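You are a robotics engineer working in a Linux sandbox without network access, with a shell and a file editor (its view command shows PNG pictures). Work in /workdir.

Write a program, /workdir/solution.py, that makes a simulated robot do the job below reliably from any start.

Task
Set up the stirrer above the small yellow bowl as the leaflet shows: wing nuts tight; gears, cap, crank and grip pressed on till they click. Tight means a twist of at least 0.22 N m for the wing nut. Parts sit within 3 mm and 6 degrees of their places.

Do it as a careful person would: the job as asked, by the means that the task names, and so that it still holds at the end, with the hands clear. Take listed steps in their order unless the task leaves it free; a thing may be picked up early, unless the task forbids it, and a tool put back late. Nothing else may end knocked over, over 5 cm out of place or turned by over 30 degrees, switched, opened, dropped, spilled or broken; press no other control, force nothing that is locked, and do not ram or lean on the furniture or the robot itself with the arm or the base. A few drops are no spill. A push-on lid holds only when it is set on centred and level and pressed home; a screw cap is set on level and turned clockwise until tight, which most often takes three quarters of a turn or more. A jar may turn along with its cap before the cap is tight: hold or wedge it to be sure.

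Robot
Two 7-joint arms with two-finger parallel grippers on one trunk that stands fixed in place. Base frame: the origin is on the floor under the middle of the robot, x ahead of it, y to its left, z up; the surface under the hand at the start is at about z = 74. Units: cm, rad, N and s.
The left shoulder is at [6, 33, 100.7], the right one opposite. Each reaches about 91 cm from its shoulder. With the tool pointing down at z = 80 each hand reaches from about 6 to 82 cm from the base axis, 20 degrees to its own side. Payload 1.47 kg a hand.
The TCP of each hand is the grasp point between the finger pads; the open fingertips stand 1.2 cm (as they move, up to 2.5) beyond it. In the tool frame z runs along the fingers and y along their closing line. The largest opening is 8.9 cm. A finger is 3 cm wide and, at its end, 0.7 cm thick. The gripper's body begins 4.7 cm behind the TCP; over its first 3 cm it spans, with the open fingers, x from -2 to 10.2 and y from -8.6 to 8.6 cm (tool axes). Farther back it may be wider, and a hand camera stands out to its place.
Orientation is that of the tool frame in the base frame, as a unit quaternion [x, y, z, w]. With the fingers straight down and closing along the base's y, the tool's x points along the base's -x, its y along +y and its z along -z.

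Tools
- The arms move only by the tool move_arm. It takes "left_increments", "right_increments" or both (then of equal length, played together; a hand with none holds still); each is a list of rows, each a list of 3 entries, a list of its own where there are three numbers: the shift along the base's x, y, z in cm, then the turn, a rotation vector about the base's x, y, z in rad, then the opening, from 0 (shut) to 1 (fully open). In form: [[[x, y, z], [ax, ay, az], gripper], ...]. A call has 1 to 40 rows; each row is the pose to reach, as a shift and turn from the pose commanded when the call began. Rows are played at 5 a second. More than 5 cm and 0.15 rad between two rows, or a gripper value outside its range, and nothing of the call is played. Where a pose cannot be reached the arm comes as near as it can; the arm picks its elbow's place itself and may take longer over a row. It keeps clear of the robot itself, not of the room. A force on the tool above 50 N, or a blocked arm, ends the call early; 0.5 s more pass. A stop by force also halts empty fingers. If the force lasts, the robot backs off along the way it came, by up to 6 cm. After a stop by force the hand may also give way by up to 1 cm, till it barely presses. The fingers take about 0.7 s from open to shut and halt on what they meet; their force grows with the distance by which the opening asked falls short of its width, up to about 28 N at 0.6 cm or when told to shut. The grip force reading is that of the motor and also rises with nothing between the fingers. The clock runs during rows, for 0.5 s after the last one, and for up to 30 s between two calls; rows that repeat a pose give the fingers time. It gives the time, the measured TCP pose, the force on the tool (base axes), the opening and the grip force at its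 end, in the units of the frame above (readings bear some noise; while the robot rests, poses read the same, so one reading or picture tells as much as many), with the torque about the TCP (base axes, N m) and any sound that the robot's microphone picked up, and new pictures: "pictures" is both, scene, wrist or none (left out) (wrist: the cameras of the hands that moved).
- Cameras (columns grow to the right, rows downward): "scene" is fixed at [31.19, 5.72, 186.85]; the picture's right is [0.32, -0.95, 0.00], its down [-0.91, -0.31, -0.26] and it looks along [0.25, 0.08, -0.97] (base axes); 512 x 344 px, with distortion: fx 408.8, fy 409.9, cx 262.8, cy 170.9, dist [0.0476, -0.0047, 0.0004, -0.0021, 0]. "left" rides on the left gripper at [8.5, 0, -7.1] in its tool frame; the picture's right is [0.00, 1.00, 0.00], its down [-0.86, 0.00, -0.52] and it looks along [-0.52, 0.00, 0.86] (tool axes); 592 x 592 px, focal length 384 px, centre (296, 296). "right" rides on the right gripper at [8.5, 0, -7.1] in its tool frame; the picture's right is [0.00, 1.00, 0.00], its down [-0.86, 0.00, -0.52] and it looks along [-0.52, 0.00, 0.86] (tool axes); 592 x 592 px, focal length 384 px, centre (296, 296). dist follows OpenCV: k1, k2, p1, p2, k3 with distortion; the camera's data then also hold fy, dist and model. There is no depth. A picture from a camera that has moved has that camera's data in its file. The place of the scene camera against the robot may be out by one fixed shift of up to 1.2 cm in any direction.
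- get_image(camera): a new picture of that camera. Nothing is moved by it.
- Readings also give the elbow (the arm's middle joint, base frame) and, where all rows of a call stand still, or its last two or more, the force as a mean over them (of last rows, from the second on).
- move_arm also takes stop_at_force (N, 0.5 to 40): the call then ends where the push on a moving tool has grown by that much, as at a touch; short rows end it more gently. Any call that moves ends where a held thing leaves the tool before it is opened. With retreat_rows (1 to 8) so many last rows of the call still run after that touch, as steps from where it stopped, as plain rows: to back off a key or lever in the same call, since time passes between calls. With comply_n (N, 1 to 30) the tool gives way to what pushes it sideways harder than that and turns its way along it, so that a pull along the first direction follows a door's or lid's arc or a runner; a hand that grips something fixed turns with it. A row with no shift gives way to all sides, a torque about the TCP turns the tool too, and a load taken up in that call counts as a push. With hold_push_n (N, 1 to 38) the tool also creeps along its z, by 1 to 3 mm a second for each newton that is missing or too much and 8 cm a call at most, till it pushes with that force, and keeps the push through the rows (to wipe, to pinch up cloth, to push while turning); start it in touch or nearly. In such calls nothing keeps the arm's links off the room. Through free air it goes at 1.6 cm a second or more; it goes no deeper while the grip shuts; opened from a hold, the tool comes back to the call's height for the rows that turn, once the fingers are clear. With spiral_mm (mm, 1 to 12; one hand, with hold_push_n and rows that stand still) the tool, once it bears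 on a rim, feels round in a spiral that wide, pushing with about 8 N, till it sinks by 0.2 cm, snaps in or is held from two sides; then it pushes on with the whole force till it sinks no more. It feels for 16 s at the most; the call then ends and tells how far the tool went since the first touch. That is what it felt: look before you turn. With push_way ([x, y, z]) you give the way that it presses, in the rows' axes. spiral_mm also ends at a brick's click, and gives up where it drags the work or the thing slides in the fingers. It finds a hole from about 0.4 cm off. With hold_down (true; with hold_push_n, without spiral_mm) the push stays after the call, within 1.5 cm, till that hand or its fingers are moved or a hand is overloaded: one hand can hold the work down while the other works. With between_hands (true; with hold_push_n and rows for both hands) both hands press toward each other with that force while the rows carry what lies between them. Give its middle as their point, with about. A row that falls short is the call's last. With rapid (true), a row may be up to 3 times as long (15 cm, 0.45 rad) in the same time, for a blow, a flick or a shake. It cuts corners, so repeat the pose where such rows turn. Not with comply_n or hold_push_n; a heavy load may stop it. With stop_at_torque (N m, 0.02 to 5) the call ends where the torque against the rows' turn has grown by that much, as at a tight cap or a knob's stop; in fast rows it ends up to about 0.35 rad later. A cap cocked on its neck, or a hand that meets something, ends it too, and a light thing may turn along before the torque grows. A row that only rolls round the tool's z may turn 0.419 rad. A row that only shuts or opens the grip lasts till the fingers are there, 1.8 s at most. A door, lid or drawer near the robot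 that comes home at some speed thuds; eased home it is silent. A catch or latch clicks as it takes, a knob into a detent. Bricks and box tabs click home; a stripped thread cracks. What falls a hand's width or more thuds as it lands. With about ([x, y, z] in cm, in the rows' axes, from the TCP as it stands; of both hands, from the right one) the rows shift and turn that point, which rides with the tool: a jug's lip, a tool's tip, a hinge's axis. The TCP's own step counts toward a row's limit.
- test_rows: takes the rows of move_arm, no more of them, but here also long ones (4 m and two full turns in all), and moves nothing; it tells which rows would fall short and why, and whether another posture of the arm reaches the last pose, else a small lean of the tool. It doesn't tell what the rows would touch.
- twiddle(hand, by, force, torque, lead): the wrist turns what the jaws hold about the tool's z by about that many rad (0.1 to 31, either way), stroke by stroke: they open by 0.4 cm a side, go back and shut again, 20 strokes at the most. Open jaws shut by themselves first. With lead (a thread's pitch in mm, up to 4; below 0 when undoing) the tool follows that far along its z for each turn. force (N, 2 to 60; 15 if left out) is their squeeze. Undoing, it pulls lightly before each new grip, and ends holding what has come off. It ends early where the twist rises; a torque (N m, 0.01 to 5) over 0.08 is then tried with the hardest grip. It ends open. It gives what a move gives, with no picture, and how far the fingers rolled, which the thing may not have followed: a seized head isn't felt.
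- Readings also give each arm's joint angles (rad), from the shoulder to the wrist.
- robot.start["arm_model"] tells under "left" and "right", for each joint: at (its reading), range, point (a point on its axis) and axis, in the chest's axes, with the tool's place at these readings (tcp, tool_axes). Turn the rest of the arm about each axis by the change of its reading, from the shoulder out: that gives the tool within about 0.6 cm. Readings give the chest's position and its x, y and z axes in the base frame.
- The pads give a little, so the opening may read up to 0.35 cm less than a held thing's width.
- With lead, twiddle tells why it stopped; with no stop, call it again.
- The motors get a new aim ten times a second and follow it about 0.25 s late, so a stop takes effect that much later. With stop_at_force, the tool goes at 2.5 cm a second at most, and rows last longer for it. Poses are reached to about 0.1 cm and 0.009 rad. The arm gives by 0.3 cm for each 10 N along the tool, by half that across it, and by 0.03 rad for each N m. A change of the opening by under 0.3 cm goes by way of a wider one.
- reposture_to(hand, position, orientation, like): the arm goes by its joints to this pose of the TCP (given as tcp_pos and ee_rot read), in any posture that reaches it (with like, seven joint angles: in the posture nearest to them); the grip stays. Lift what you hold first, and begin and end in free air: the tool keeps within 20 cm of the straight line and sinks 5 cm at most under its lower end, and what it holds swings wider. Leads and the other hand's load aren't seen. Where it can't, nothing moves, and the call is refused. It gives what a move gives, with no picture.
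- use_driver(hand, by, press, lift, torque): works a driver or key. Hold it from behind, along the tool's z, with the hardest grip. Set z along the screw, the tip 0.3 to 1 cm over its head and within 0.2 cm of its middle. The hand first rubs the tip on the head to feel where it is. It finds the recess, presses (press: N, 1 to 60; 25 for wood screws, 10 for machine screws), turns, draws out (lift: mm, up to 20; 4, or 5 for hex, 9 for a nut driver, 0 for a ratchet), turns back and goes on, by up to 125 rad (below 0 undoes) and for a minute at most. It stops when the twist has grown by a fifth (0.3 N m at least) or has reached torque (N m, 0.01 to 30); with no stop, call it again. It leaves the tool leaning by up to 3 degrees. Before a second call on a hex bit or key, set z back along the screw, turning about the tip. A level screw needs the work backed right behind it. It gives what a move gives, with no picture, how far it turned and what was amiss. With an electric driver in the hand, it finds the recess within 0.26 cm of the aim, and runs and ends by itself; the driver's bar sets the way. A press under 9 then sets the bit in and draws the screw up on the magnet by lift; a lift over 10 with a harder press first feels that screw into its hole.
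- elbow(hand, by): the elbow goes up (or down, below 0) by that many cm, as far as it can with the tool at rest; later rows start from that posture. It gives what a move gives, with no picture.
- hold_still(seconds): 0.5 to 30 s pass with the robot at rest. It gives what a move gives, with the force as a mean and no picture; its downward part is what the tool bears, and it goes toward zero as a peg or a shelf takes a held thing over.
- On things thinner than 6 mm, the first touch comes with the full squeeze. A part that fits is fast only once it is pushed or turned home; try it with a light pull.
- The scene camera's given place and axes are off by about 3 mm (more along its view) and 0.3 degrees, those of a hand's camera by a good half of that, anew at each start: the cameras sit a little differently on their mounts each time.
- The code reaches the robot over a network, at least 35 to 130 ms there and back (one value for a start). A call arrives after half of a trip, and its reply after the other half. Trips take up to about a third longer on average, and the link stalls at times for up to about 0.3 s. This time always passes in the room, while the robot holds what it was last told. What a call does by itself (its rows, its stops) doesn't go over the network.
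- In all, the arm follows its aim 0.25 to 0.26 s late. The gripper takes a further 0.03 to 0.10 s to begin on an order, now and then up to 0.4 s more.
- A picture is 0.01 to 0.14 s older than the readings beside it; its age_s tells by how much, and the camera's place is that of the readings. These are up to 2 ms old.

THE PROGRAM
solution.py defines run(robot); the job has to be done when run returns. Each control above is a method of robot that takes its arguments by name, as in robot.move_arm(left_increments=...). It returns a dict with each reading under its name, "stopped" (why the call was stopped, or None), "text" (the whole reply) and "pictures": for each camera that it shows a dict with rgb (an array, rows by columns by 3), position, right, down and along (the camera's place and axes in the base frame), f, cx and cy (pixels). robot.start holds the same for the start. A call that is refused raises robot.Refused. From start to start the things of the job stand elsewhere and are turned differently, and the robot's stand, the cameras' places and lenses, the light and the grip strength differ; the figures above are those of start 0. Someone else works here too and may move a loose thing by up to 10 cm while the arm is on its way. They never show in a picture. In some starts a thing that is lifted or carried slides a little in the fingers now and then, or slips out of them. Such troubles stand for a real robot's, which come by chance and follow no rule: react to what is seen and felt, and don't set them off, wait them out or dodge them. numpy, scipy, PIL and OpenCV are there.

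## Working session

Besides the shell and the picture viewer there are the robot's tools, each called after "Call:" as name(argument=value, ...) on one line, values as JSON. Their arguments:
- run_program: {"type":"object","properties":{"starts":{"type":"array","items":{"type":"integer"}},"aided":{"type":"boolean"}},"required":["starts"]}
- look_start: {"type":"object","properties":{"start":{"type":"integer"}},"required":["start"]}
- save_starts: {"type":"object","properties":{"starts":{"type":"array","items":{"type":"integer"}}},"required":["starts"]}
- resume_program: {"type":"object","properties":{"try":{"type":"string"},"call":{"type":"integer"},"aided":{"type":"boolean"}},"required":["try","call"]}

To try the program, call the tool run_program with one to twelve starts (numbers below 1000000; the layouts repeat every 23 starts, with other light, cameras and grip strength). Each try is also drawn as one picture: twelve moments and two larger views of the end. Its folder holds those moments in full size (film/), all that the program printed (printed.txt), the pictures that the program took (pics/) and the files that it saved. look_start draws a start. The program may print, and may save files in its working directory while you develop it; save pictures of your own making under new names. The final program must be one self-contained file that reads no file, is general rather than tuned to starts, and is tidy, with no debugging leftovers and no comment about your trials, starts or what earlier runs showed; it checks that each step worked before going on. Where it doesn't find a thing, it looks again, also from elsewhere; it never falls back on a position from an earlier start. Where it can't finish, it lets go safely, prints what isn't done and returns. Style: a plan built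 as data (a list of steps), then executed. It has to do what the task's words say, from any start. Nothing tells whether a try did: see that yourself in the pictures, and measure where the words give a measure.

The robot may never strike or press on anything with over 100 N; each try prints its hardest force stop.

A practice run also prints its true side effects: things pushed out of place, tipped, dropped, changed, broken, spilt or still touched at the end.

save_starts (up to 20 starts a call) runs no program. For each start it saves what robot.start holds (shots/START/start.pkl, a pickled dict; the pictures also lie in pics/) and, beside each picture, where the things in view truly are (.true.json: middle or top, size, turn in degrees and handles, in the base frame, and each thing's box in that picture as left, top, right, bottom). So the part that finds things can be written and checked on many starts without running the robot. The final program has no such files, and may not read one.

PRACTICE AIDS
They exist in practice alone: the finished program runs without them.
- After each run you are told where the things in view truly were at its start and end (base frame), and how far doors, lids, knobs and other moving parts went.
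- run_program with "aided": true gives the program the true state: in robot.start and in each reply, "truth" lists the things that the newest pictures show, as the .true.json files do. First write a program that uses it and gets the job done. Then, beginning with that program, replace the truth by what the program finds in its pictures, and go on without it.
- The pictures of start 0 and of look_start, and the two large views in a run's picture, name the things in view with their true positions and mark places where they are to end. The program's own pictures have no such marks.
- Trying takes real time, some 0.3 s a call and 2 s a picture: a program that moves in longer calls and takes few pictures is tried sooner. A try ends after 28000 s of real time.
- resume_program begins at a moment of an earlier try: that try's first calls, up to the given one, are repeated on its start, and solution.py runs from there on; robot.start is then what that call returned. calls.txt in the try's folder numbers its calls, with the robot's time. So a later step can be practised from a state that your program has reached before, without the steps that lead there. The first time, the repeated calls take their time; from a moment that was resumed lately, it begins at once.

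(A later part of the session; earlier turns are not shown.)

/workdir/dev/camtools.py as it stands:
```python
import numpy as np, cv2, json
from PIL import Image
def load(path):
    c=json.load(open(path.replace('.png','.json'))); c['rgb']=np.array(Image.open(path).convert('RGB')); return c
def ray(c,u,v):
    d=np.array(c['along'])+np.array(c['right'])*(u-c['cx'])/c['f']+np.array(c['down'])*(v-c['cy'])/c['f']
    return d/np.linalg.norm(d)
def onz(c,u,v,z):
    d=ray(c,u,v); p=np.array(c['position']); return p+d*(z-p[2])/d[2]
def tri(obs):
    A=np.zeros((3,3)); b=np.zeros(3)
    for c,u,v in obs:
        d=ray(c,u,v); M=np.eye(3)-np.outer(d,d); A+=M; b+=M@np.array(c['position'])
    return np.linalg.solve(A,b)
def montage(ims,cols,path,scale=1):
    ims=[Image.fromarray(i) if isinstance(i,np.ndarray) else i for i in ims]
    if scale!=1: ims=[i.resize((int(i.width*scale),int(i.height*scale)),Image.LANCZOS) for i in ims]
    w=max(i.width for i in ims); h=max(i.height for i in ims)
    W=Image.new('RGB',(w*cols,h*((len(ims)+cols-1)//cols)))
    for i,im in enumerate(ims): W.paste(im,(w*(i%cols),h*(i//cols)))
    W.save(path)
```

View /workdir/runs/040_start414/film.png

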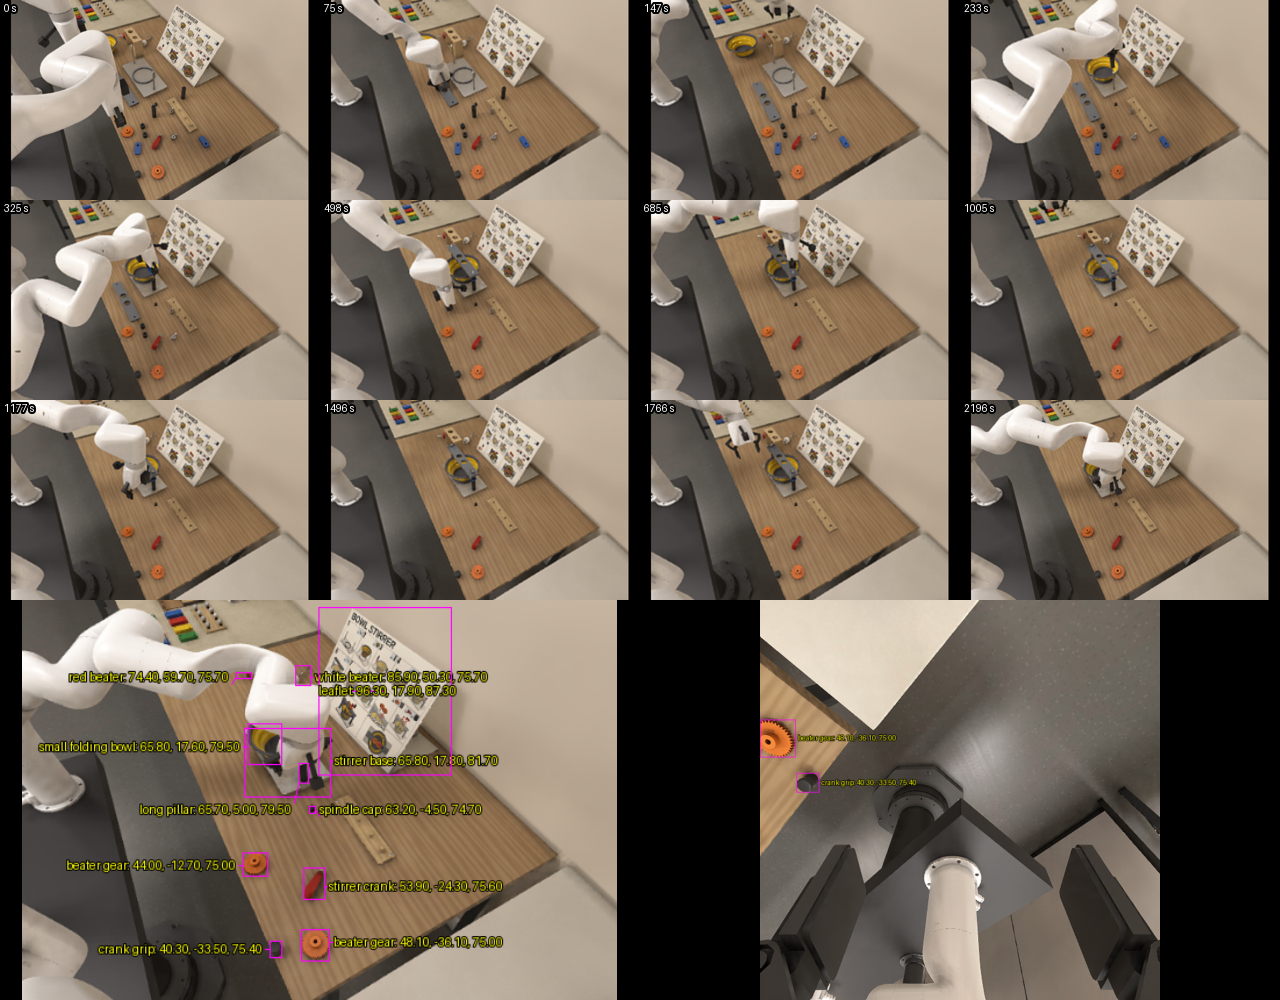

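```bash
cd /workdir; cat src/50_room.py; cat dev/v_multi.py; ls -la --time-style=full-iso runs/040_start4*/printed.txt | awk '{print $7,$9}'
```

```text
# ---------------------------------------------------------------- the room

def hand_solids(width):
    return finger_solids(round(width, 1)) + HAND_BODY


class Obstacles:
    """The table and the surfaces of some things."""

    def __init__(self, things):
        self.cloud = np.vstack([np.zeros((0, 3))] + [thing.cloud for thing in things])

    def gap(self, pose, solids, limit=3.0):
        """How far some solids at a pose stay off, up to a limit."""
        points = np.vstack([solid.points for solid in solids])
        local = apply(inverse(pose), self.cloud)
        local = local[((local > points.min(0) - limit) & (local < points.max(0) + limit)).all(1)]
        least = min(limit, apply(pose, points)[:, 2].min() - TABLE)
        for solid in solids:
            near = local[((local - solid.centre) ** 2).sum(1) < (solid.radius + least) ** 2]
            least = solid.distance(near).min(initial=least)
        return least

    def link_gap(self, skeleton):
        """How far the forearm and the wrist stay off."""
        least = skeleton[:, 2].min() - TABLE
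        for a, b in zip(skeleton, skeleton[1:]):
            near = self.cloud[self.cloud[:, 2] > min(a[2], b[2]) - 12] - a
            along = np.clip(near @ (b - a) / ((b - a) @ (b - a)), 0, 1)
            least = np.linalg.norm(near - np.outer(along, b - a), axis=1).min(initial=least)
        return least - 6.0


class Leg:
    """A stretch of an arm's way, and how far the arm, its hand and its load stay off along it."""

    def __init__(self, arm, postures, obstacles):
        poses, points, _ = arm.chain.forward(postures)
        gaps = [min(obstacles.gap(pose, hand_solids(arm.width)), obstacles.link_gap(skeleton), room)
                for pose, skeleton, room in zip(poses, arm.chain.skeletons(postures), arm.chain.elbow_room(points))]
        if arm.held:
            solids = arm.held.shape.solids + arm.held.shape.wires
            gaps = np.minimum(gaps, [obstacles.gap(pose @ inverse(arm.grasp), solids) for pose in poses])
        self.postures, self.end = postures, poses[-1]
        self.gap, self.loss = min(gaps), min(gaps[0], 2.5) - min(gaps)


NARROW = 1.8            # the gap below which the hand feels its way
TABLE_GRID = corners(np.arange(14, 116, 0.5), np.arange(-90, 120, 0.5), (TABLE,)).reshape(204, 420, 3)


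def raised(pose, height):
    return shift(z=height) @ pose


class Room:
    """The two arms, what is known of the things on the table, and the ways between them."""

    def __init__(self, robot):
        self.robot = robot
        self.left, self.right = self.arms = [Arm(robot, name) for name in ("left", "right")]
        self.things, self.base, self.leaflet = [], None, None
        self.wood_votes, self.borders = np.zeros(TABLE_GRID.shape[:2]), None
        self.feet = [Thing(POST, shift(*arm.chain.points[0][:2], TABLE)) for arm in self.arms]
        self.active, self.phantoms = self.right, []

    def obstacles(self, *without):
        held = [arm.held for arm in self.arms]
        return Obstacles(thing for thing in self.things + self.feet if thing not in without and thing not in held)

    def clearance(self, arm, goal, width, *without):
        """How far the empty hand, at some width, stays off on the straight way to a pose."""
        obstacles, step = self.obstacles(*without), difference(goal, arm.pose)
        return min(obstacles.gap(moved(arm.pose, share * step), hand_solids(width)) for share in np.linspace(0, 1, 5))

    def rise(self, arm, height, *without):
        """Takes the empty hand up and opens it; where there is little room, it feels its way up as it is."""
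        goal = raised(arm.pose, height)
        if self.clearance(arm, goal, FULL_WIDTH, *without) > 0.8:
            arm.glide(goal, opening=FULL_WIDTH)
        elif height:
            arm.glide(goal, stop_at_force=6)

    def climb(self, arm, pose, joints, level, obstacles):
        """The Leg from a pose straight up to a level, slanted toward the shoulder or backward if need be."""
        height, legs = level - pose[2, 3], []
        inward, backward = unit((arm.chain.points[0] - pose[:3, 3]) * (1, 1, 0)), -pose[:3, 2] * (1, 1, 0)
        slants = [*np.outer((0, 0.4, 0.8, 1.2), inward), 0.7 * backward, 2 * backward] if height >= 1 else []
        for slant in slants:
            poses = [frame(rise * (Z + slant)) @ pose for rise in np.linspace(0, height, int(height / 1.5) + 2)]
            postures, within = arm.chain.solve(poses, near=joints)
            if within[-1]:
                legs.append(Leg(arm, postures, obstacles))
                if legs[-1].loss < 0.5:
                    break
        return min(legs, key=lambda leg: leg.loss) if legs else Leg(arm, joints[None], obstacles)

    def way_to(self, arm, goal, joints):
        """The Legs up from here, across, and up from a goal, at the lowest level that leaves room."""
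        obstacles, ways = self.obstacles(), []
        for level in min(arm.pose[2, 3], goal[2, 3]) + np.arange(0, 40, 4):
            up = self.climb(arm, arm.pose, arm.joints, level, obstacles)
            down = self.climb(arm, goal, joints, level, obstacles)
            first, last = up.postures[-1], down.postures[-1]
            across = Leg(arm, np.linspace(first, last, int(np.abs(last - first) @ ((20,) * 6 + (6,))) + 2), obstacles)
            ways.append((max(up.loss - 0.5, down.loss - 0.5, 2.8 - across.gap), up, across, down))
            if ways[-1][0] <= 0:
                break
        return min(ways, key=lambda way: way[0])[1:]

    def travel(self, arm, goal, joints, slim=3.0):
        """Takes the hand to a pose, over whatever stands in the way; if empty, it closes to a slim width where need be."""
        self.use(arm)
        up, across, down = self.way_to(arm, goal, joints)
        self.trace(f"way {up.gap:.1f} {across.gap:.1f} {down.gap:.1f}" * bool(min(up.gap, across.gap, down.gap) < NARROW))
        if not arm.held and down.gap < NARROW and arm.width > slim + 0.5 and self.clearance(arm, arm.pose, slim) > 0.5:
            arm.set_width(slim)
            up, across, down = self.way_to(arm, goal, joints)
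        if up.gap < -0.2 and up.loss > 0.7 or across.gap < 1 or down.gap < 0:
            raise Trouble("there is no clear way")
        self.traverse(arm, up, up.end)
        if arm.held:
            arm.sweep(across.postures)
        if not (arm.held and arm.is_at(down.end)):
            arm.swing(down.end, down.postures[-1])
        self.traverse(arm, down, goal)
        if not arm.is_at(goal):
            raise Trouble(f"the {arm.name} arm falls short")
        if not arm.held and arm.width < FULL_WIDTH - 0.5:
            self.rise(arm, 0)

    @staticmethod
    def traverse(arm, leg, goal):
        """Goes straight along a Leg to a pose at one of its ends; feels its way if it is narrow, or after a bump."""
        if len(leg.postures) > 1:
            arm.glide(goal, **({"stop_at_force": 7} if leg.gap < NARROW or arm.bumped else {}))
            arm.check_way()

    def use(self, arm):
        """Makes room for an arm by parking the other."""
        previous, self.active = self.active, arm
        if previous is not arm:
            self.active = previous
            self.park(previous)
            self.active = arm

    def park(self, arm):
        pose = frame(PARKED * (1, arm.chain.side, 1)) @ pointing(np.pi + 0.8 * arm.chain.side)
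        self.travel(arm, pose, arm.chain.solve(pose)[0][0])

    def look(self, arm, target, distance, yaw=None, pitch=-0.4, floor=TABLE):
        """A picture of a point from about that far, if the arm can take one."""
        options = list(itertools.product(np.arange(12) * np.pi / 6, (-0.5, -0.3, -0.1, 0.1), (0, 4, 8)))
        poses = [frame(target) @ pointing(y, p) @ frame(-MOUNT[:3, 3] - MOUNT[:3, 2] * (distance + more))
                 for y, p, more in options]
        postures, within = arm.chain.solve(poses)
        costs = [(0.3 * abs(joints[6] - arm.joints[6]) if yaw is None else abs(wrap(y - yaw)))
                 + 3 * abs(p - pitch) + 0.05 * more for (y, p, more), joints in zip(options, postures)]
        obstacles = self.obstacles()
        for k in np.argsort(costs):
            if within[k] and poses[k][2, 3] >= floor and Leg(arm, postures[[k]], obstacles).gap > 2.9:
                self.travel(arm, poses[k], postures[k])
                return arm.picture()
        return None

    def nearest_arm(self, point):
        return min(self.arms, key=lambda arm: np.linalg.norm(arm.chain.points[0] - point))

    def learn_tints(self, views):
        """Takes each camera's colour cast from the bare wood on both sides of the base."""
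        wood = self.base.pose[:3, 3] + corners(np.arange(-14, 8), np.r_[-42:-17, 18:43], (0,))
        for arm in {view.arm for view in views}:
            tints = [view.sample(view.tones, view.project(wood)[None])[0, view.shows(wood, self.things), :2]
                     for view in views if view.arm is arm]
            arm.tint = np.median(np.vstack(tints), 0)

    def chart_table(self, views):
        """Adds what some views show of the table's wood, and outlines the table anew."""
        for view in views:
            votes = np.pad((2.0 * view.colours["wood"] - view.unblocked)[2:-2, 2:-2], 2)
            self.wood_votes += view.sample(votes, view.project(TABLE_GRID))
        wood = cv2.morphologyEx((self.wood_votes > 0).astype(np.uint8), cv2.MORPH_OPEN, np.ones((5, 5), np.uint8))
        _, labels = cv2.connectedComponents(wood, connectivity=4)
        near = np.bincount(labels[np.linalg.norm(TABLE_GRID - self.base.pose[:3, 3], axis=-1) < 28])
        table = np.isin(labels, np.flatnonzero(near > 0.2 * near[1:].max())) & (labels > 0)
        self.borders = ConvexHull(TABLE_GRID[table][:, :2]).equations

    def spots(self):
        """Where a loose part may lie: on the table, but not behind the leaflet's face, or on a flat thing."""
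        spots = TABLE_GRID.reshape(-1, 3)
        ahead, aside, _ = apply(inverse(self.leaflet.pose), spots).T
        spots = [spots[(inset(spots, self.borders) > 0.3) & ((ahead < 0) | (np.abs(aside) > 21))]]
        for thing in self.things:
            if thing.shape.floor:
                length, width, height = thing.shape.floor
                floor = corners(np.arange(-length, length, 0.5), np.arange(-width, width, 0.5), (height,))
                spots.append(apply(thing.pose, floor))
        spots = np.vstack(spots)
        for phantom in self.phantoms:
            spots = spots[np.linalg.norm((spots - phantom)[:, :2], axis=1) > 2.5]
        return spots

    def find_base(self):
        """Looks for the stirrer's base from high up, at one part of the table after another; returns the view of it."""
        for x, y in (55, 20), (55, -15), (55, 50), (70, 20):
            view = self.look(self.left if y > 0 else self.right, (x, y, TABLE), 48, 0.5, -0.3, TABLE + 30)
            self.base = view and find_large(BASE, [view], (x, y), (25, 25))
            self.trace(f"base {edge_match([self.base], [view]):.2f}")
            if view and edge_match([self.base], [view]) > 0.25:
                return view
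        raise Trouble("the base is not in sight")

    def survey(self):
        """Looks over the table, and finds the things on it and the cameras' errors."""
        for arm in self.arms:
            arm.glide(raised(arm.pose, TABLE + 36 - arm.pose[2, 3]), rest=0)
        self.things = []
        views, self.things = [self.find_base()], [self.base]
        middle = self.base.pose[:3, 3]
        for x, y, yaw, pitch in SURVEY:
            arm = self.left if y > 0 else self.right
            views.append(self.look(arm, middle + (x, y, 0), 40, yaw, pitch, TABLE + 30))
        views = [view for view in views if view]
        fit([], views, (), (16, 12, 8, 5, 3, 2), arms=self.arms)
        fit([self.base], views, (), (8, 5, 4, 3, 2, 2))
        if self.base.pose[1, 0] < 0:
            self.base.pose = self.base.pose @ turn(Z * np.pi)
        for shape, offset, span, yaws in LARGE:
            self.things.append(find_large(shape, views, middle[:2] + offset, span, self.things, yaws))
        self.leaflet = self.things[1]
        self.learn_tints(views)
        self.chart_table(views)
        wanted = [shape for shape in LOOSE for _ in range(shape.count)]
        self.things += find_small(wanted, views, self.things, self.spots())
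        fit(self.things, views, self.things, (4, 3, 2, 2), arms=self.arms)
        self.trace("survey", views)
        return True

    def two_looks(self, spot):
        """Pictures of a spot from two sides."""
        for arm in self.active, self.nearest_arm(spot):
            first = np.linalg.norm(arm.chain.points[0] - spot) < 80 and self.look(arm, spot, 32, floor=TABLE + 20)
            if first:
                second = self.look(arm, spot, 32, yaw_of(arm.pose @ DOWN) + 1.6, floor=TABLE + 20)
                return [first, second] if second else [first]
        return []

    def find_near(self, shape, spot):
        """Looks for a thing round a spot; returns it, or None."""
        views = self.two_looks(np.r_[spot[:2], TABLE])
        self.trace("search", views)
        if not views:
            return None
        self.chart_table(views)
        if shape.colour:
            return next(iter(find_small([shape], views, self.things, self.spots())), None)
        thing = find_large(shape, views, spot[:2], (16, 16), self.things)
        thing.merit = match(thing, views, self.things)
        return thing if thing.merit > 0.3 else None

    def search(self, shape, spots):
        """Looks for a missing thing round one spot after another, till it is sure of it."""
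        best = None
        for spot in spots:
            thing = self.find_near(shape, spot)
            if thing and (not best or thing.merit > best.merit):
                best = thing
            if best and best.merit > SURE:
                break
        self.things += [best] if best else []
        return best

    def search_table(self, shape):
        side = -1 if shape in (BOWL, WHITE, RED) else 1
        self.search(shape, [self.base.pose[:3, 3] + (x, side * y, 0) for x, y in SEARCH])


SEARCH = ((-10, -25), (15, -25), (15, -50), (-10, -50), (-16, 0), (14, 4), (15, 30), (-10, 30), (5, 52))
SURVEY = ((-12, 2, QUARTER, -0.3), (12, 10, np.pi, -0.5), (14, 38, np.pi, -0.5), (-10, 36, -QUARTER, -0.3),
          (-14, -44, -QUARTER, -0.3), (12, -44, np.pi, -0.5), (12, -18, np.pi, -0.5), (-14, -18, QUARTER, -0.3))
LARGE = ((LEAFLET, (18, 0), (14, 14), np.arange(-0.2, 0.21, 0.02)), (BOWL, (-8, 30), (25, 30), None),
         (BRIDGE, (0, 0), (35, 25), None), (RACK, (5, 30), (16, 16), None), (STRIP, (0, -32), (16, 16), None))


"""v_multi.py scale crop run:n[:k] ... : pictures with fitted outlines, centred on the k-th shot"""
exec(open('/workdir/dev/base.py').read())
sc=float(sys.argv[1]); crop=int(sys.argv[2]); ims=[]; cache={}
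for a in sys.argv[3:]:
    run,n,*k=a.split(':'); n=int(n)
    if '_' not in run: run=run.replace('.','_start')
    if run not in cache: cache[run]=shots(run)[0]
    ss=[s for s in cache[run] if s['n']==n]; v=ss[0]['view']; v.arm.camera_error=ss[0]['err']
    im=cv2.resize(v.rgb.astype(np.uint8),None,fx=sc,fy=sc,interpolation=cv2.INTER_CUBIC)
    for s,c in zip(ss,[(0,255,0),(255,0,255),(0,255,255),(255,0,0)]*3):
        for u,w in (v.project(outline(s['thing'],v,[x['thing'] for x in ss if x['shape']!=s['shape']])[0])+.5)*sc-.5: im[int(round(w)),int(round(u))]=c
    if crop:
        c=(v.project(ss[int(k[0]) if k else 0]['thing'].heart)*sc).astype(int).clip(crop//2,int(592*sc)-crop//2); im=im[c[1]-crop//2:c[1]+crop//2,c[0]-crop//2:c[0]+crop//2].copy()
    cv2.putText(im,f'{run[-7:]} {n} {ss[0]["tag"]} {ss[0]["shape"]}',(4,14),0,.45,(255,255,0)); ims.append(im)
montage(ims,max(1,min(len(ims),1600//ims[0].shape[1])),'/workdir/pics/a.png',1)
12:52:25.905847229 runs/040_start412/printed.txt
12:40:46.845071979 runs/040_start413/printed.txt
13:06:21.995147017 runs/040_start414/printed.txt
12:39:37.412762897 runs/040_start415/printed.txt
12:34:45.228304373 runs/040_start416/printed.txt
12:35:34.020944445 runs/040_start417/printed.txt
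12:38:12.200314268 runs/040_start418/printed.txt
12:39:07.772316925 runs/040_start419/printed.txt
12:38:42.388315711 runs/040_start420/printed.txt
12:36:47.798454732 runs/040_start421/printed.txt
12:38:40.672315629 runs/040_start422/printed.txt
12:39:26.524317821 runs/040_start423/printed.txt
```

```bash
cd /workdir; ls runs/040_start414/pics | grep png | tr '\n' ' ' | sed 's/_left.png//g'; echo; sed -n 20,75p runs/040_start414/calls.txt | tr '\n' ';'; cat runs/040_start414/pics/$(ls runs/040_start414/pics | grep json | sed -n 20p)
```

```text
000 000_right.png 000_scene.png 006 008 011 013 015 019_right.png 022_right.png 024_right.png 027_right.png 031 038 041 055 061 067 069 074 081 087 096 100 105 109 120 123_right.png 130_right.png 133_right.png 145_right.png 148 153 157 169 173_right.png 178_right.png 183_right.png 199_right.png 205 209 213 225 228 235 239 250 253 259 263 285 287 289 292_right.png 298_right.png 301_right.png 309 314 318 366 369_right.png 376_right.png 381_right.png 389 394 398 451 453 455 457 460 462 464 466 468 471 473 476_right.png 478_right.png 489 491 494 496 498 500 502 504 507_right.png 510_right.png 521 524 526 528 530 532 534 537 540_right.png 542_right.png 545 547 551 556 558 560 562 564 566 568 570 572 576_right.png 578_right.png 588 590 593 595 597 599 601 603 606_right.png 608_right.png 621 625 627 629 632 634 636 638 640 642 645_right.png 647_right.png 659 661 663 665 667 669 671 673 676 678 680 683_right.png 685_right.png 696 698 700 702 704 706 708 710 713_right.png 715_right.png 719 721 723 725 727 729 731 733 735 738 740 742 744 746 749_right.png 751_right.png 
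20 27.2 s get_image;21 30.7 s reposture_to;22 30.8 s get_image;23 64.2 s reposture_to;24 67.2 s reposture_to;25 67.3 s get_image;26 69.4 s move_arm;27 70.4 s move_arm;28 73.2 s move_arm;29 74.7 s move_arm;30 74.8 s get_image;31 76.2 s move_arm;32 77.9 s move_arm;33 78.0 s get_image;34 79.4 s move_arm;35 81.8 s move_arm;36 82.8 s move_arm;37 84.2 s move_arm;38 85.4 s move_arm;39 100.9 s move_arm;40 102.5 s move_arm;41 105.1 s reposture_to;42 109.1 s move_arm;43 110.5 s move_arm;44 110.7 s get_image;45 112.0 s move_arm;46 114.8 s move_arm;47 117.6 s move_arm;48 118.8 s move_arm;49 118.9 s get_image;50 120.3 s move_arm;51 124.0 s move_arm;52 125.2 s move_arm;53 127.1 s reposture_to;54 127.3 s get_image;55 128.8 s reposture_to;56 129.0 s get_image;57 146.5 s move_arm;58 148.1 s reposture_to;59 149.5 s move_arm;60 149.7 s get_image;61 151.0 s move_arm;62 152.1 s move_arm;63 153.1 s move_arm;64 155.8 s move_arm;65 157.1 s move_arm;66 157.2 s get_image;67 158.5 s move_arm;68 160.9 s move_arm;69 163.8 s move_arm;70 165.6 s move_arm;71 165.7 s get_image;72 167.3 s move_arm;73 169.0 s move_arm;74 170.9 s move_arm;75 172.9 s move_arm;{"position": [66.0, 36.11, 94.36], "right": [0.2151, -0.7807, -0.5867], "down": [-0.746, -0.5191, 0.4171], "along": [-0.6302, 0.348, -0.6941], "f": 384.4, "cx": 296.0, "cy": 296.0, "age_s": 0.049}
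```

```bash
cd /workdir; export OMP_NUM_THREADS=1 OPENBLAS_NUM_THREADS=1; cat > dev/v_at.py <<'EOF'
"""v_at.py run x y z half n... : crops round a point"""
import sys,json,glob,cv2,numpy as np
sys.path.insert(0,'/workdir/dev')
from camtools import montage
run=sys.argv[1]; P=np.array(list(map(float,sys.argv[2:5]))); h=int(sys.argv[5]); ims=[]
for n in sys.argv[6:]:
    f=glob.glob(f'/workdir/runs/{run}/pics/{int(n):03d}_*.png')[0]; c=json.load(open(f[:-3]+'json')); im=cv2.imread(f)[...,::-1].copy()
    d=P-c['position']; z=d@c['along']; u=int(c['cx']+c['f']*(d@c['right'])/z); v=int(c['cy']+c['f']*(d@c['down'])/z)
    if h<296:
        u,v=np.clip([u,v],h,592-h); im=im[v-h:v+h,u-h:u+h]
    im=cv2.resize(im,(400,400),interpolation=cv2.INTER_CUBIC if h<200 else cv2.INTER_AREA)
    cv2.putText(im,f'{n} {np.round(c["position"]).astype(int)}',(4,14),0,.5,(255,255,0)); ims.append(im)
montage(ims,4,'/workdir/pics/a.png',1)
EOF
python dev/v_at.py 040_start414 84 49 75 296 11 13 31 38 41 55 61 67 69 451 453 455
```

```text
(no output)
```

View /workdir/pics/a.png

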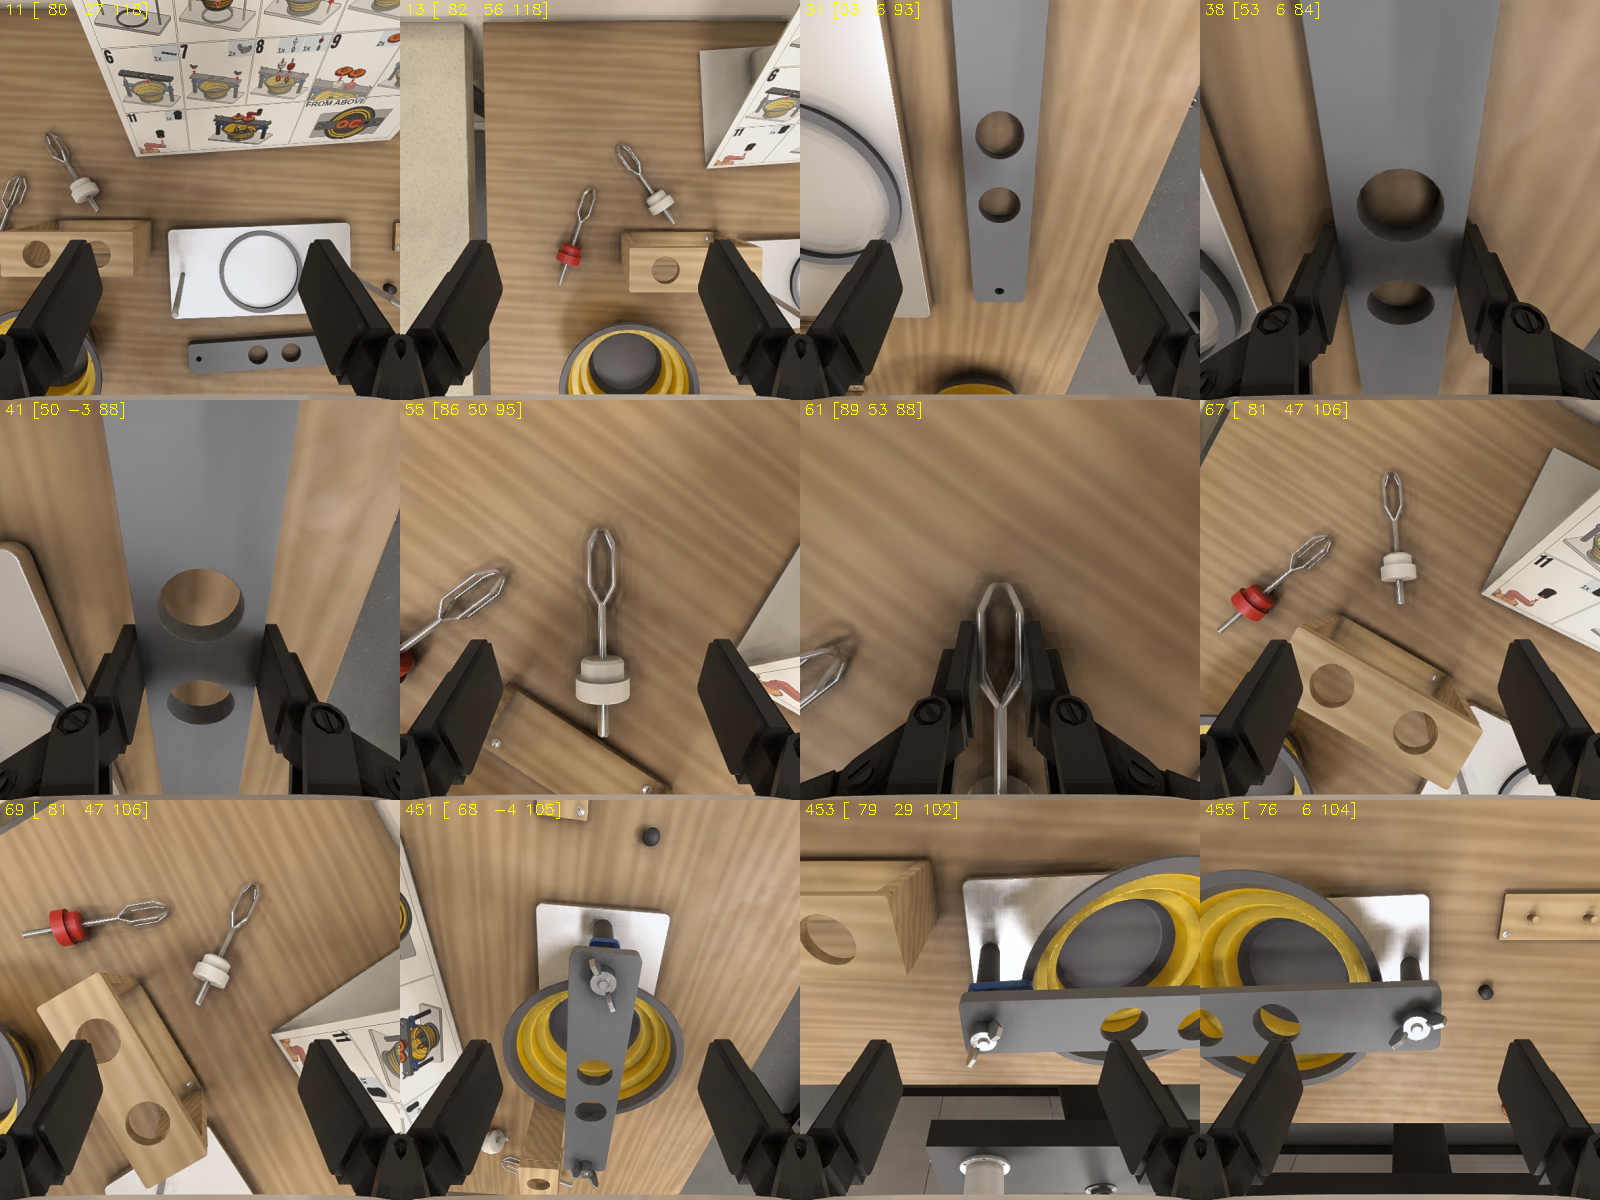

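```bash
cd /workdir; export OMP_NUM_THREADS=1 OPENBLAS_NUM_THREADS=1; python dev/v_at.py 040_start414 84 49 75 296 457 460 462 464 466 468 489 521 545 547 551 719; cp pics/a.png pics/b.png;  ls runs/040_start412/pics | grep png | tr '\n' ' ' | sed 's/_left.png//g'; cat src/60_grasps.py
```

```text
000 000_right.png 000_scene.png 006 008 011 013 015 019_right.png 022_right.png 024_right.png 026_right.png 030 036 041 044 047 055 062 071 075 081 092 094 097 100 102 104 109_right.png 111_right.png 113_right.png 118 120 122 125 127 129 134_right.png 136_right.png 138_right.png 143 146 148 151 153 155 159 163 168 177 181 185 188 200 202 206 209 256 258 262 267 270 272 276 280 289 293 297 302 324 327 331 335 344 349_right.png 353_right.png 357_right.png 366_right.png 369 375 379 394 396 398 401 408 412 464 467 472 476 522 524 526 528 530 532 535 537 539 541 543 545 548 550 553 555 557 560 564 568 576 579 583 588 596 599 603 607 616 618 621_right.png 627_right.png 630_right.png 640_right.png 642_right.png 645 650 654 671 673 678_right.png 683_right.png 688_right.png 696_right.png 698_right.png 700_right.png 705_right.png 710_right.png 719_right.png 722_right.png 726 730 734 743 745 748 752 756 765 767 769 771 # ---------------------------------------------------------------- choosing grasps

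TILTS = [0.0, *np.outer((0.2, 0.4, 0.6, 0.8, 1.0, 1.25, 1.5, 1.8, 2.05, 2.3, 2.7), (1, -1)).ravel(), np.pi]
STYLES = [(tilt, 0.0) for tilt in TILTS]        # the tilts of the fingers, each with how far they stay back
ODD_STYLES = ([(tilt, 0.0) for tilt in np.arange(-2.7, 2.71, 0.06)],
              *([(tilt, back) for tilt in TILTS] for back in (0.4, 0.8, 1.2)))
HOVER = 9.0


def spins(period):
    return [turn(Z * angle) for angle in np.arange(0, 2 * np.pi - 0.01, period or np.pi / 12)]


def steepness(pose):
    """The angle between the fingers and the plumb line."""
    return math.acos(np.clip(-pose[2, 2], -1, 1))


def levelled(thing):
    """The pose of a thing; if it is round and lies, rolled so that its y is level."""
    axis = thing.pose[:3, 2]
    if thing.shape.period or abs(axis[2]) > 0.99:
        return thing.pose
    across = unit(np.cross(Z, axis))
    return frame(thing.pose[:3, 3], np.array([np.cross(across, axis), across, axis]).T)


def grasp_on(hold, tilt):
    """The tool's pose, in a thing's frame, at which the pads' lowest corner meets the hold's low end."""
    rise = 1.5 * (abs(math.cos(tilt)) + abs(math.sin(tilt)))
    return hold.pose @ shift(z=rise) @ pointing(0, tilt) @ shift(z=1.5 - tip_reach(hold.width))


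def off_table(pose, width):
    """A tool pose, lifted in the plane of the pads as far as the fingertips need."""
    fingers = finger_solids(round(width, 1)) + finger_solids(round(min(width + 1.4, FULL_WIDTH), 1))
    lowest = min(apply(pose, solid.points)[:, 2].min() for solid in fingers)
    upward = Z - pose[2, 1] * pose[:3, 1]
    return frame(upward / upward[2] * max(TABLE + 0.2 - lowest, 0)) @ pose


def bite(hold, grasp):
    """How long a piece of the hold lies between the pads."""
    line = apply(inverse(grasp) @ hold.pose, np.outer(np.linspace(0, hold.length, 40), Z))
    depth = tip_reach(hold.width) - line[:, 2]
    return hold.length * np.mean((np.abs(line[:, 0]) < 1.5) & (depth > -0.01) & (depth < 4))


@dataclass
class Reach:
    """One way for a hand to come to a thing or to a place."""

    cost: float
    pose: np.ndarray
    hover: np.ndarray
    joints: np.ndarray
    opening: float
    spin: np.ndarray        # the move that shows no change in the thing and that this way takes for granted


def awkwardness(arm, pose):
    """The cost of a tool pose: for leaning, for reaching across, and for being like one that failed."""
    across = max(-pose[1, 3] * arm.chain.side - 15, 0)
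    failures = sum(alike(pose, failed, 4) for failed in arm.shunned)
    return steepness(pose) ** 2 + 3 * pose[2, 1] ** 2 + 0.002 * across ** 2 + 0.7 * failures


def openings_for(width):
    """The openings with which the fingers may pass a thing's width, the best first."""
    return [min(width + spare, FULL_WIDTH) for spare in (2.0, 1.4, 0.8)]


def best_reach(arm, options, openings, around, everything):
    """The best Reach among options of (spin, poses from the innermost to the hover), or None."""
    body = np.vstack([solid.points for solid in HAND_BODY])
    options = [(spin, poses) for spin, poses in options if np.linalg.norm(poses[0][:3, 3] - arm.chain.points[0]) < 92
               and apply(poses[0], body)[:, 2].min() > TABLE]
    if not options:
        return None
    inner, within = arm.chain.solve([poses[0] for _, poses in options])
    options, inner = list(itertools.compress(options, within)), inner[within]
    if not options:
        return None
    outer, within = arm.chain.solve([poses[-1] for _, poses in options], near=inner)
    within &= np.maximum(np.abs(inner[:, 6]), np.abs(outer[:, 6])) < 2.75
    costs = ([awkwardness(arm, poses[0]) for _, poses in options] + 0.04 * np.abs(outer - arm.joints).max(1)
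             + 0.03 * np.abs(outer[:, 6]) + 0.1 * inner[:, 4] ** 2
             + np.maximum(1 - np.minimum(inner[:, 3], outer[:, 3]), 0))
    best = None
    for k in sorted(np.flatnonzero(within), key=lambda k: costs[k]):
        if best and best.cost <= costs[k]:
            break
        spin, poses = options[k]
        if min(map(everything.link_gap, arm.chain.skeletons(np.array([inner[k], outer[k]])))) < 1:
            continue
        path = poses + [raised(poses[-1], height) for height in (2.5, 5, 8) if steepness(poses[-1]) > 0.3]
        for opening in openings:
            if everything.gap(poses[0], hand_solids(opening), 0.1) < 0.08:
                continue
            gap = min(around.gap(raised(pose, 0.8), hand_solids(opening), 1.0) for pose in path)
            cost = costs[k] + 1.5 * (1 - gap) ** 2 + 0.15 * (openings[0] - opening) ** 2
            if gap > 0.15 and (not best or cost < best.cost):
                best = Reach(cost, poses[0], poses[-1], outer[k], opening, spin)
            if gap > 0.9:
                break
    return best


@dataclass
class Place:
    """Where a thing is to go, and how it gets there from above."""

    pose: np.ndarray
    period: float           # the turns about its z that are as good; 0 for any
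    depth: float = 0.0      # how far it sinks after its first possible touch
    drop: float = 0.0       # how far above its seat it may be let go
    tilt: float = 3.0       # the greatest angle of the fingers to its z
    steady: bool = True     # whether it stays as it is let go


@dataclass
class Pick:
    """One way for an arm to take a thing."""

    arm: Arm
    hold: Hold
    grasp: np.ndarray       # the tool's pose in the thing's frame
    reach: Reach

    @property
    def cost(self):
        return self.reach.cost + self.hold.cost


def pick_at(arm, thing, hold, tilt, short, around):
    """The best Pick by one arm at one hold and tilt, with the fingers so far short of their full depth; or None."""
    pose, moves, options = levelled(thing), spins(thing.shape.period), []
    if thing.shape.flip is not None:
        moves += [thing.shape.flip @ spin for spin in moves]
    for spin in moves:
        tool = pose @ spin @ grasp_on(hold, tilt) @ shift(z=-short)
        if steepness(tool) < 1.15 and abs(tool[2, 1]) < 0.56 + 0.25 * abs(hold.pose[2, 1]):
            tool = off_table(tool, hold.width)
            if bite(hold, inverse(pose @ spin) @ tool) > min(0.6 * hold.length, 1.2):
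                options.append((spin, [tool @ shift(z=-back) for back in (0, 2, 5, HOVER)]))
    everything = Obstacles([thing])
    if options and everything.gap(options[0][1][0], finger_solids(round(hold.width + 0.5, 1)), 0.1) < -0.1:
        return None
    everything.cloud = np.vstack([everything.cloud, around.cloud])
    reach = best_reach(arm, options, openings_for(hold.width), around, everything)
    return reach and Pick(arm, hold, inverse(pose @ reach.spin) @ reach.pose, reach)


def picks(arms, thing, around, most_tilt=np.pi, most_cost=np.inf, styles=STYLES):
    """The ways to take a thing, the straightest first."""
    for (tilt, short), hold, arm in itertools.product(styles, thing.shape.holds, arms):
        pick = abs(tilt) <= most_tilt and hold.cost < most_cost and pick_at(arm, thing, hold, tilt, short, around)
        if pick:
            yield pick


def reach_place(arm, place, width, grasp, around):
    heights = np.linspace(place.drop, place.depth + 4.5, 4)
    tools = [(spin, place.pose @ spin @ grasp) for spin in spins(place.period)]
    options = [(spin, [raised(tool, height) for height in heights]) for spin, tool in tools if steepness(tool) < 1.65]
    return best_reach(arm, options, openings_for(width), around, around)


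def best_pick(candidates, place, around, good=0.0):
    """The Pick that brings a thing to a place at the least cost, or at a good one, with that cost."""
    least, best = np.inf, None
    for pick in candidates:
        lean = steepness(place.pose @ pick.grasp) ** 2 if place.pose[2, 2] > 0.99 else 0.0
        if least < lean + 0.3 or least < good:
            break
        put = pick.cost + lean < least and reach_place(pick.arm, place, pick.hold.width, pick.grasp, around)
        if put and pick.cost + put.cost < least:
            least, best = pick.cost + put.cost, pick
    return least, best


def slides(thing, around, borders):
    """Level shifts that bring a thing more into the open without its meeting anything, the best first."""
    solids, cloud, found = thing.shape.solids + thing.shape.wires, thing.cloud, []
    trees = [cKDTree(around.cloud[around.cloud[:, 2] > level + 0.4] * (1, 1, 0.3)) for level in (cloud[:, 2].min(), TABLE)]
    for yaw in np.arange(16) * np.pi / 8:
        steps = np.outer(np.arange(15), turn(Z * yaw)[:3, 0])
        gaps = np.array([around.gap(frame(step + 0.4 * Z) @ thing.pose, solids, 0.1) for step in steps])
        free = np.cumprod(gaps > gaps[0] - 0.1) * [inset(cloud + step, borders).min() > 4 for step in steps]
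        rooms = [sum(min(tree.query((cloud + step) * (1, 1, 0.3))[0].min(), 5) for tree in trees) for step in steps]
        found += [(0.1 * k - rooms[k], steps[k]) for k in (3, 5, 7, 10, 14) if free[k] and rooms[k] > min(rooms[0] + 0.8, 9)]
    return [step for _, step in sorted(found, key=lambda slide: slide[0])]


def reach_behind(arm, thing, step, around):
    """The best Reach from which the fingertips push a thing along a level step, or None."""
    way, cloud, options = unit(step), thing.cloud, []
    fingertips = np.vstack([solid.points for solid in finger_solids(0.0)[:2]])
    for quarters, pitch in itertools.product(range(4), (0, 0.4, -0.4, 0.8, -0.8, 1.1, -1.1)):
        tool = pointing(math.atan2(way[1], way[0]) + quarters * QUARTER, pitch)
        tool = frame(cloud.mean(0) - apply(tool, fingertips).mean(0)) @ tool
        points = apply(tool, fingertips)
        tool = frame(way * ((cloud @ way).min() - (points @ way).max() - 0.6)
                     + Z * (cloud[:, 2].min() - points[:, 2].min() + 0.3)) @ tool
        path = [frame(share * step - 0.5 * Z) @ tool for share in (0.25, 0.5, 0.75, 1)]
        options.append((np.eye(4), [tool, *path, tool @ shift(z=-4), tool @ shift(z=-HOVER)]))
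    everything = Obstacles([thing])
    everything.cloud = np.vstack([everything.cloud, around.cloud])
    return best_reach(arm, options, (0.0,), around, everything)


def reach_high_side(arm, gear, lean, around):
    """A Reach from which the shut fingertips press on a leaning gear, as near its highest point as they can; or None."""
    for aside in 0, 0.4, -0.4, 0.8, -0.8, 1.2, -1.2:
        spot = gear.pose @ turn(Z * (math.atan2(gear.pose[2, 1], gear.pose[2, 0]) + aside)) @ shift(2.65, 0, 1.2)
        tools = [spot @ turn(Y * roll) @ shift(x=-1.4 * roll) @ pointing(side * QUARTER, pitch)
                 @ shift(-1.5 * np.sign(pitch), 0, -tip_reach(0))
                 for roll, side, pitch in itertools.product((0, 0.5), (1, -1), TILTS[:9])]
        within = arm.chain.solve([inverse(lean) @ tool @ shift(z=-6) for tool in tools])[1]
        options = [(np.eye(4), [tool @ shift(z=-back) for back in (0, 2, 4, 6)])
                   for tool in itertools.compress(tools, within)]
        reach = best_reach(arm, options, (0.0,), around, around)
        if reach:
            return reach
    return None
```

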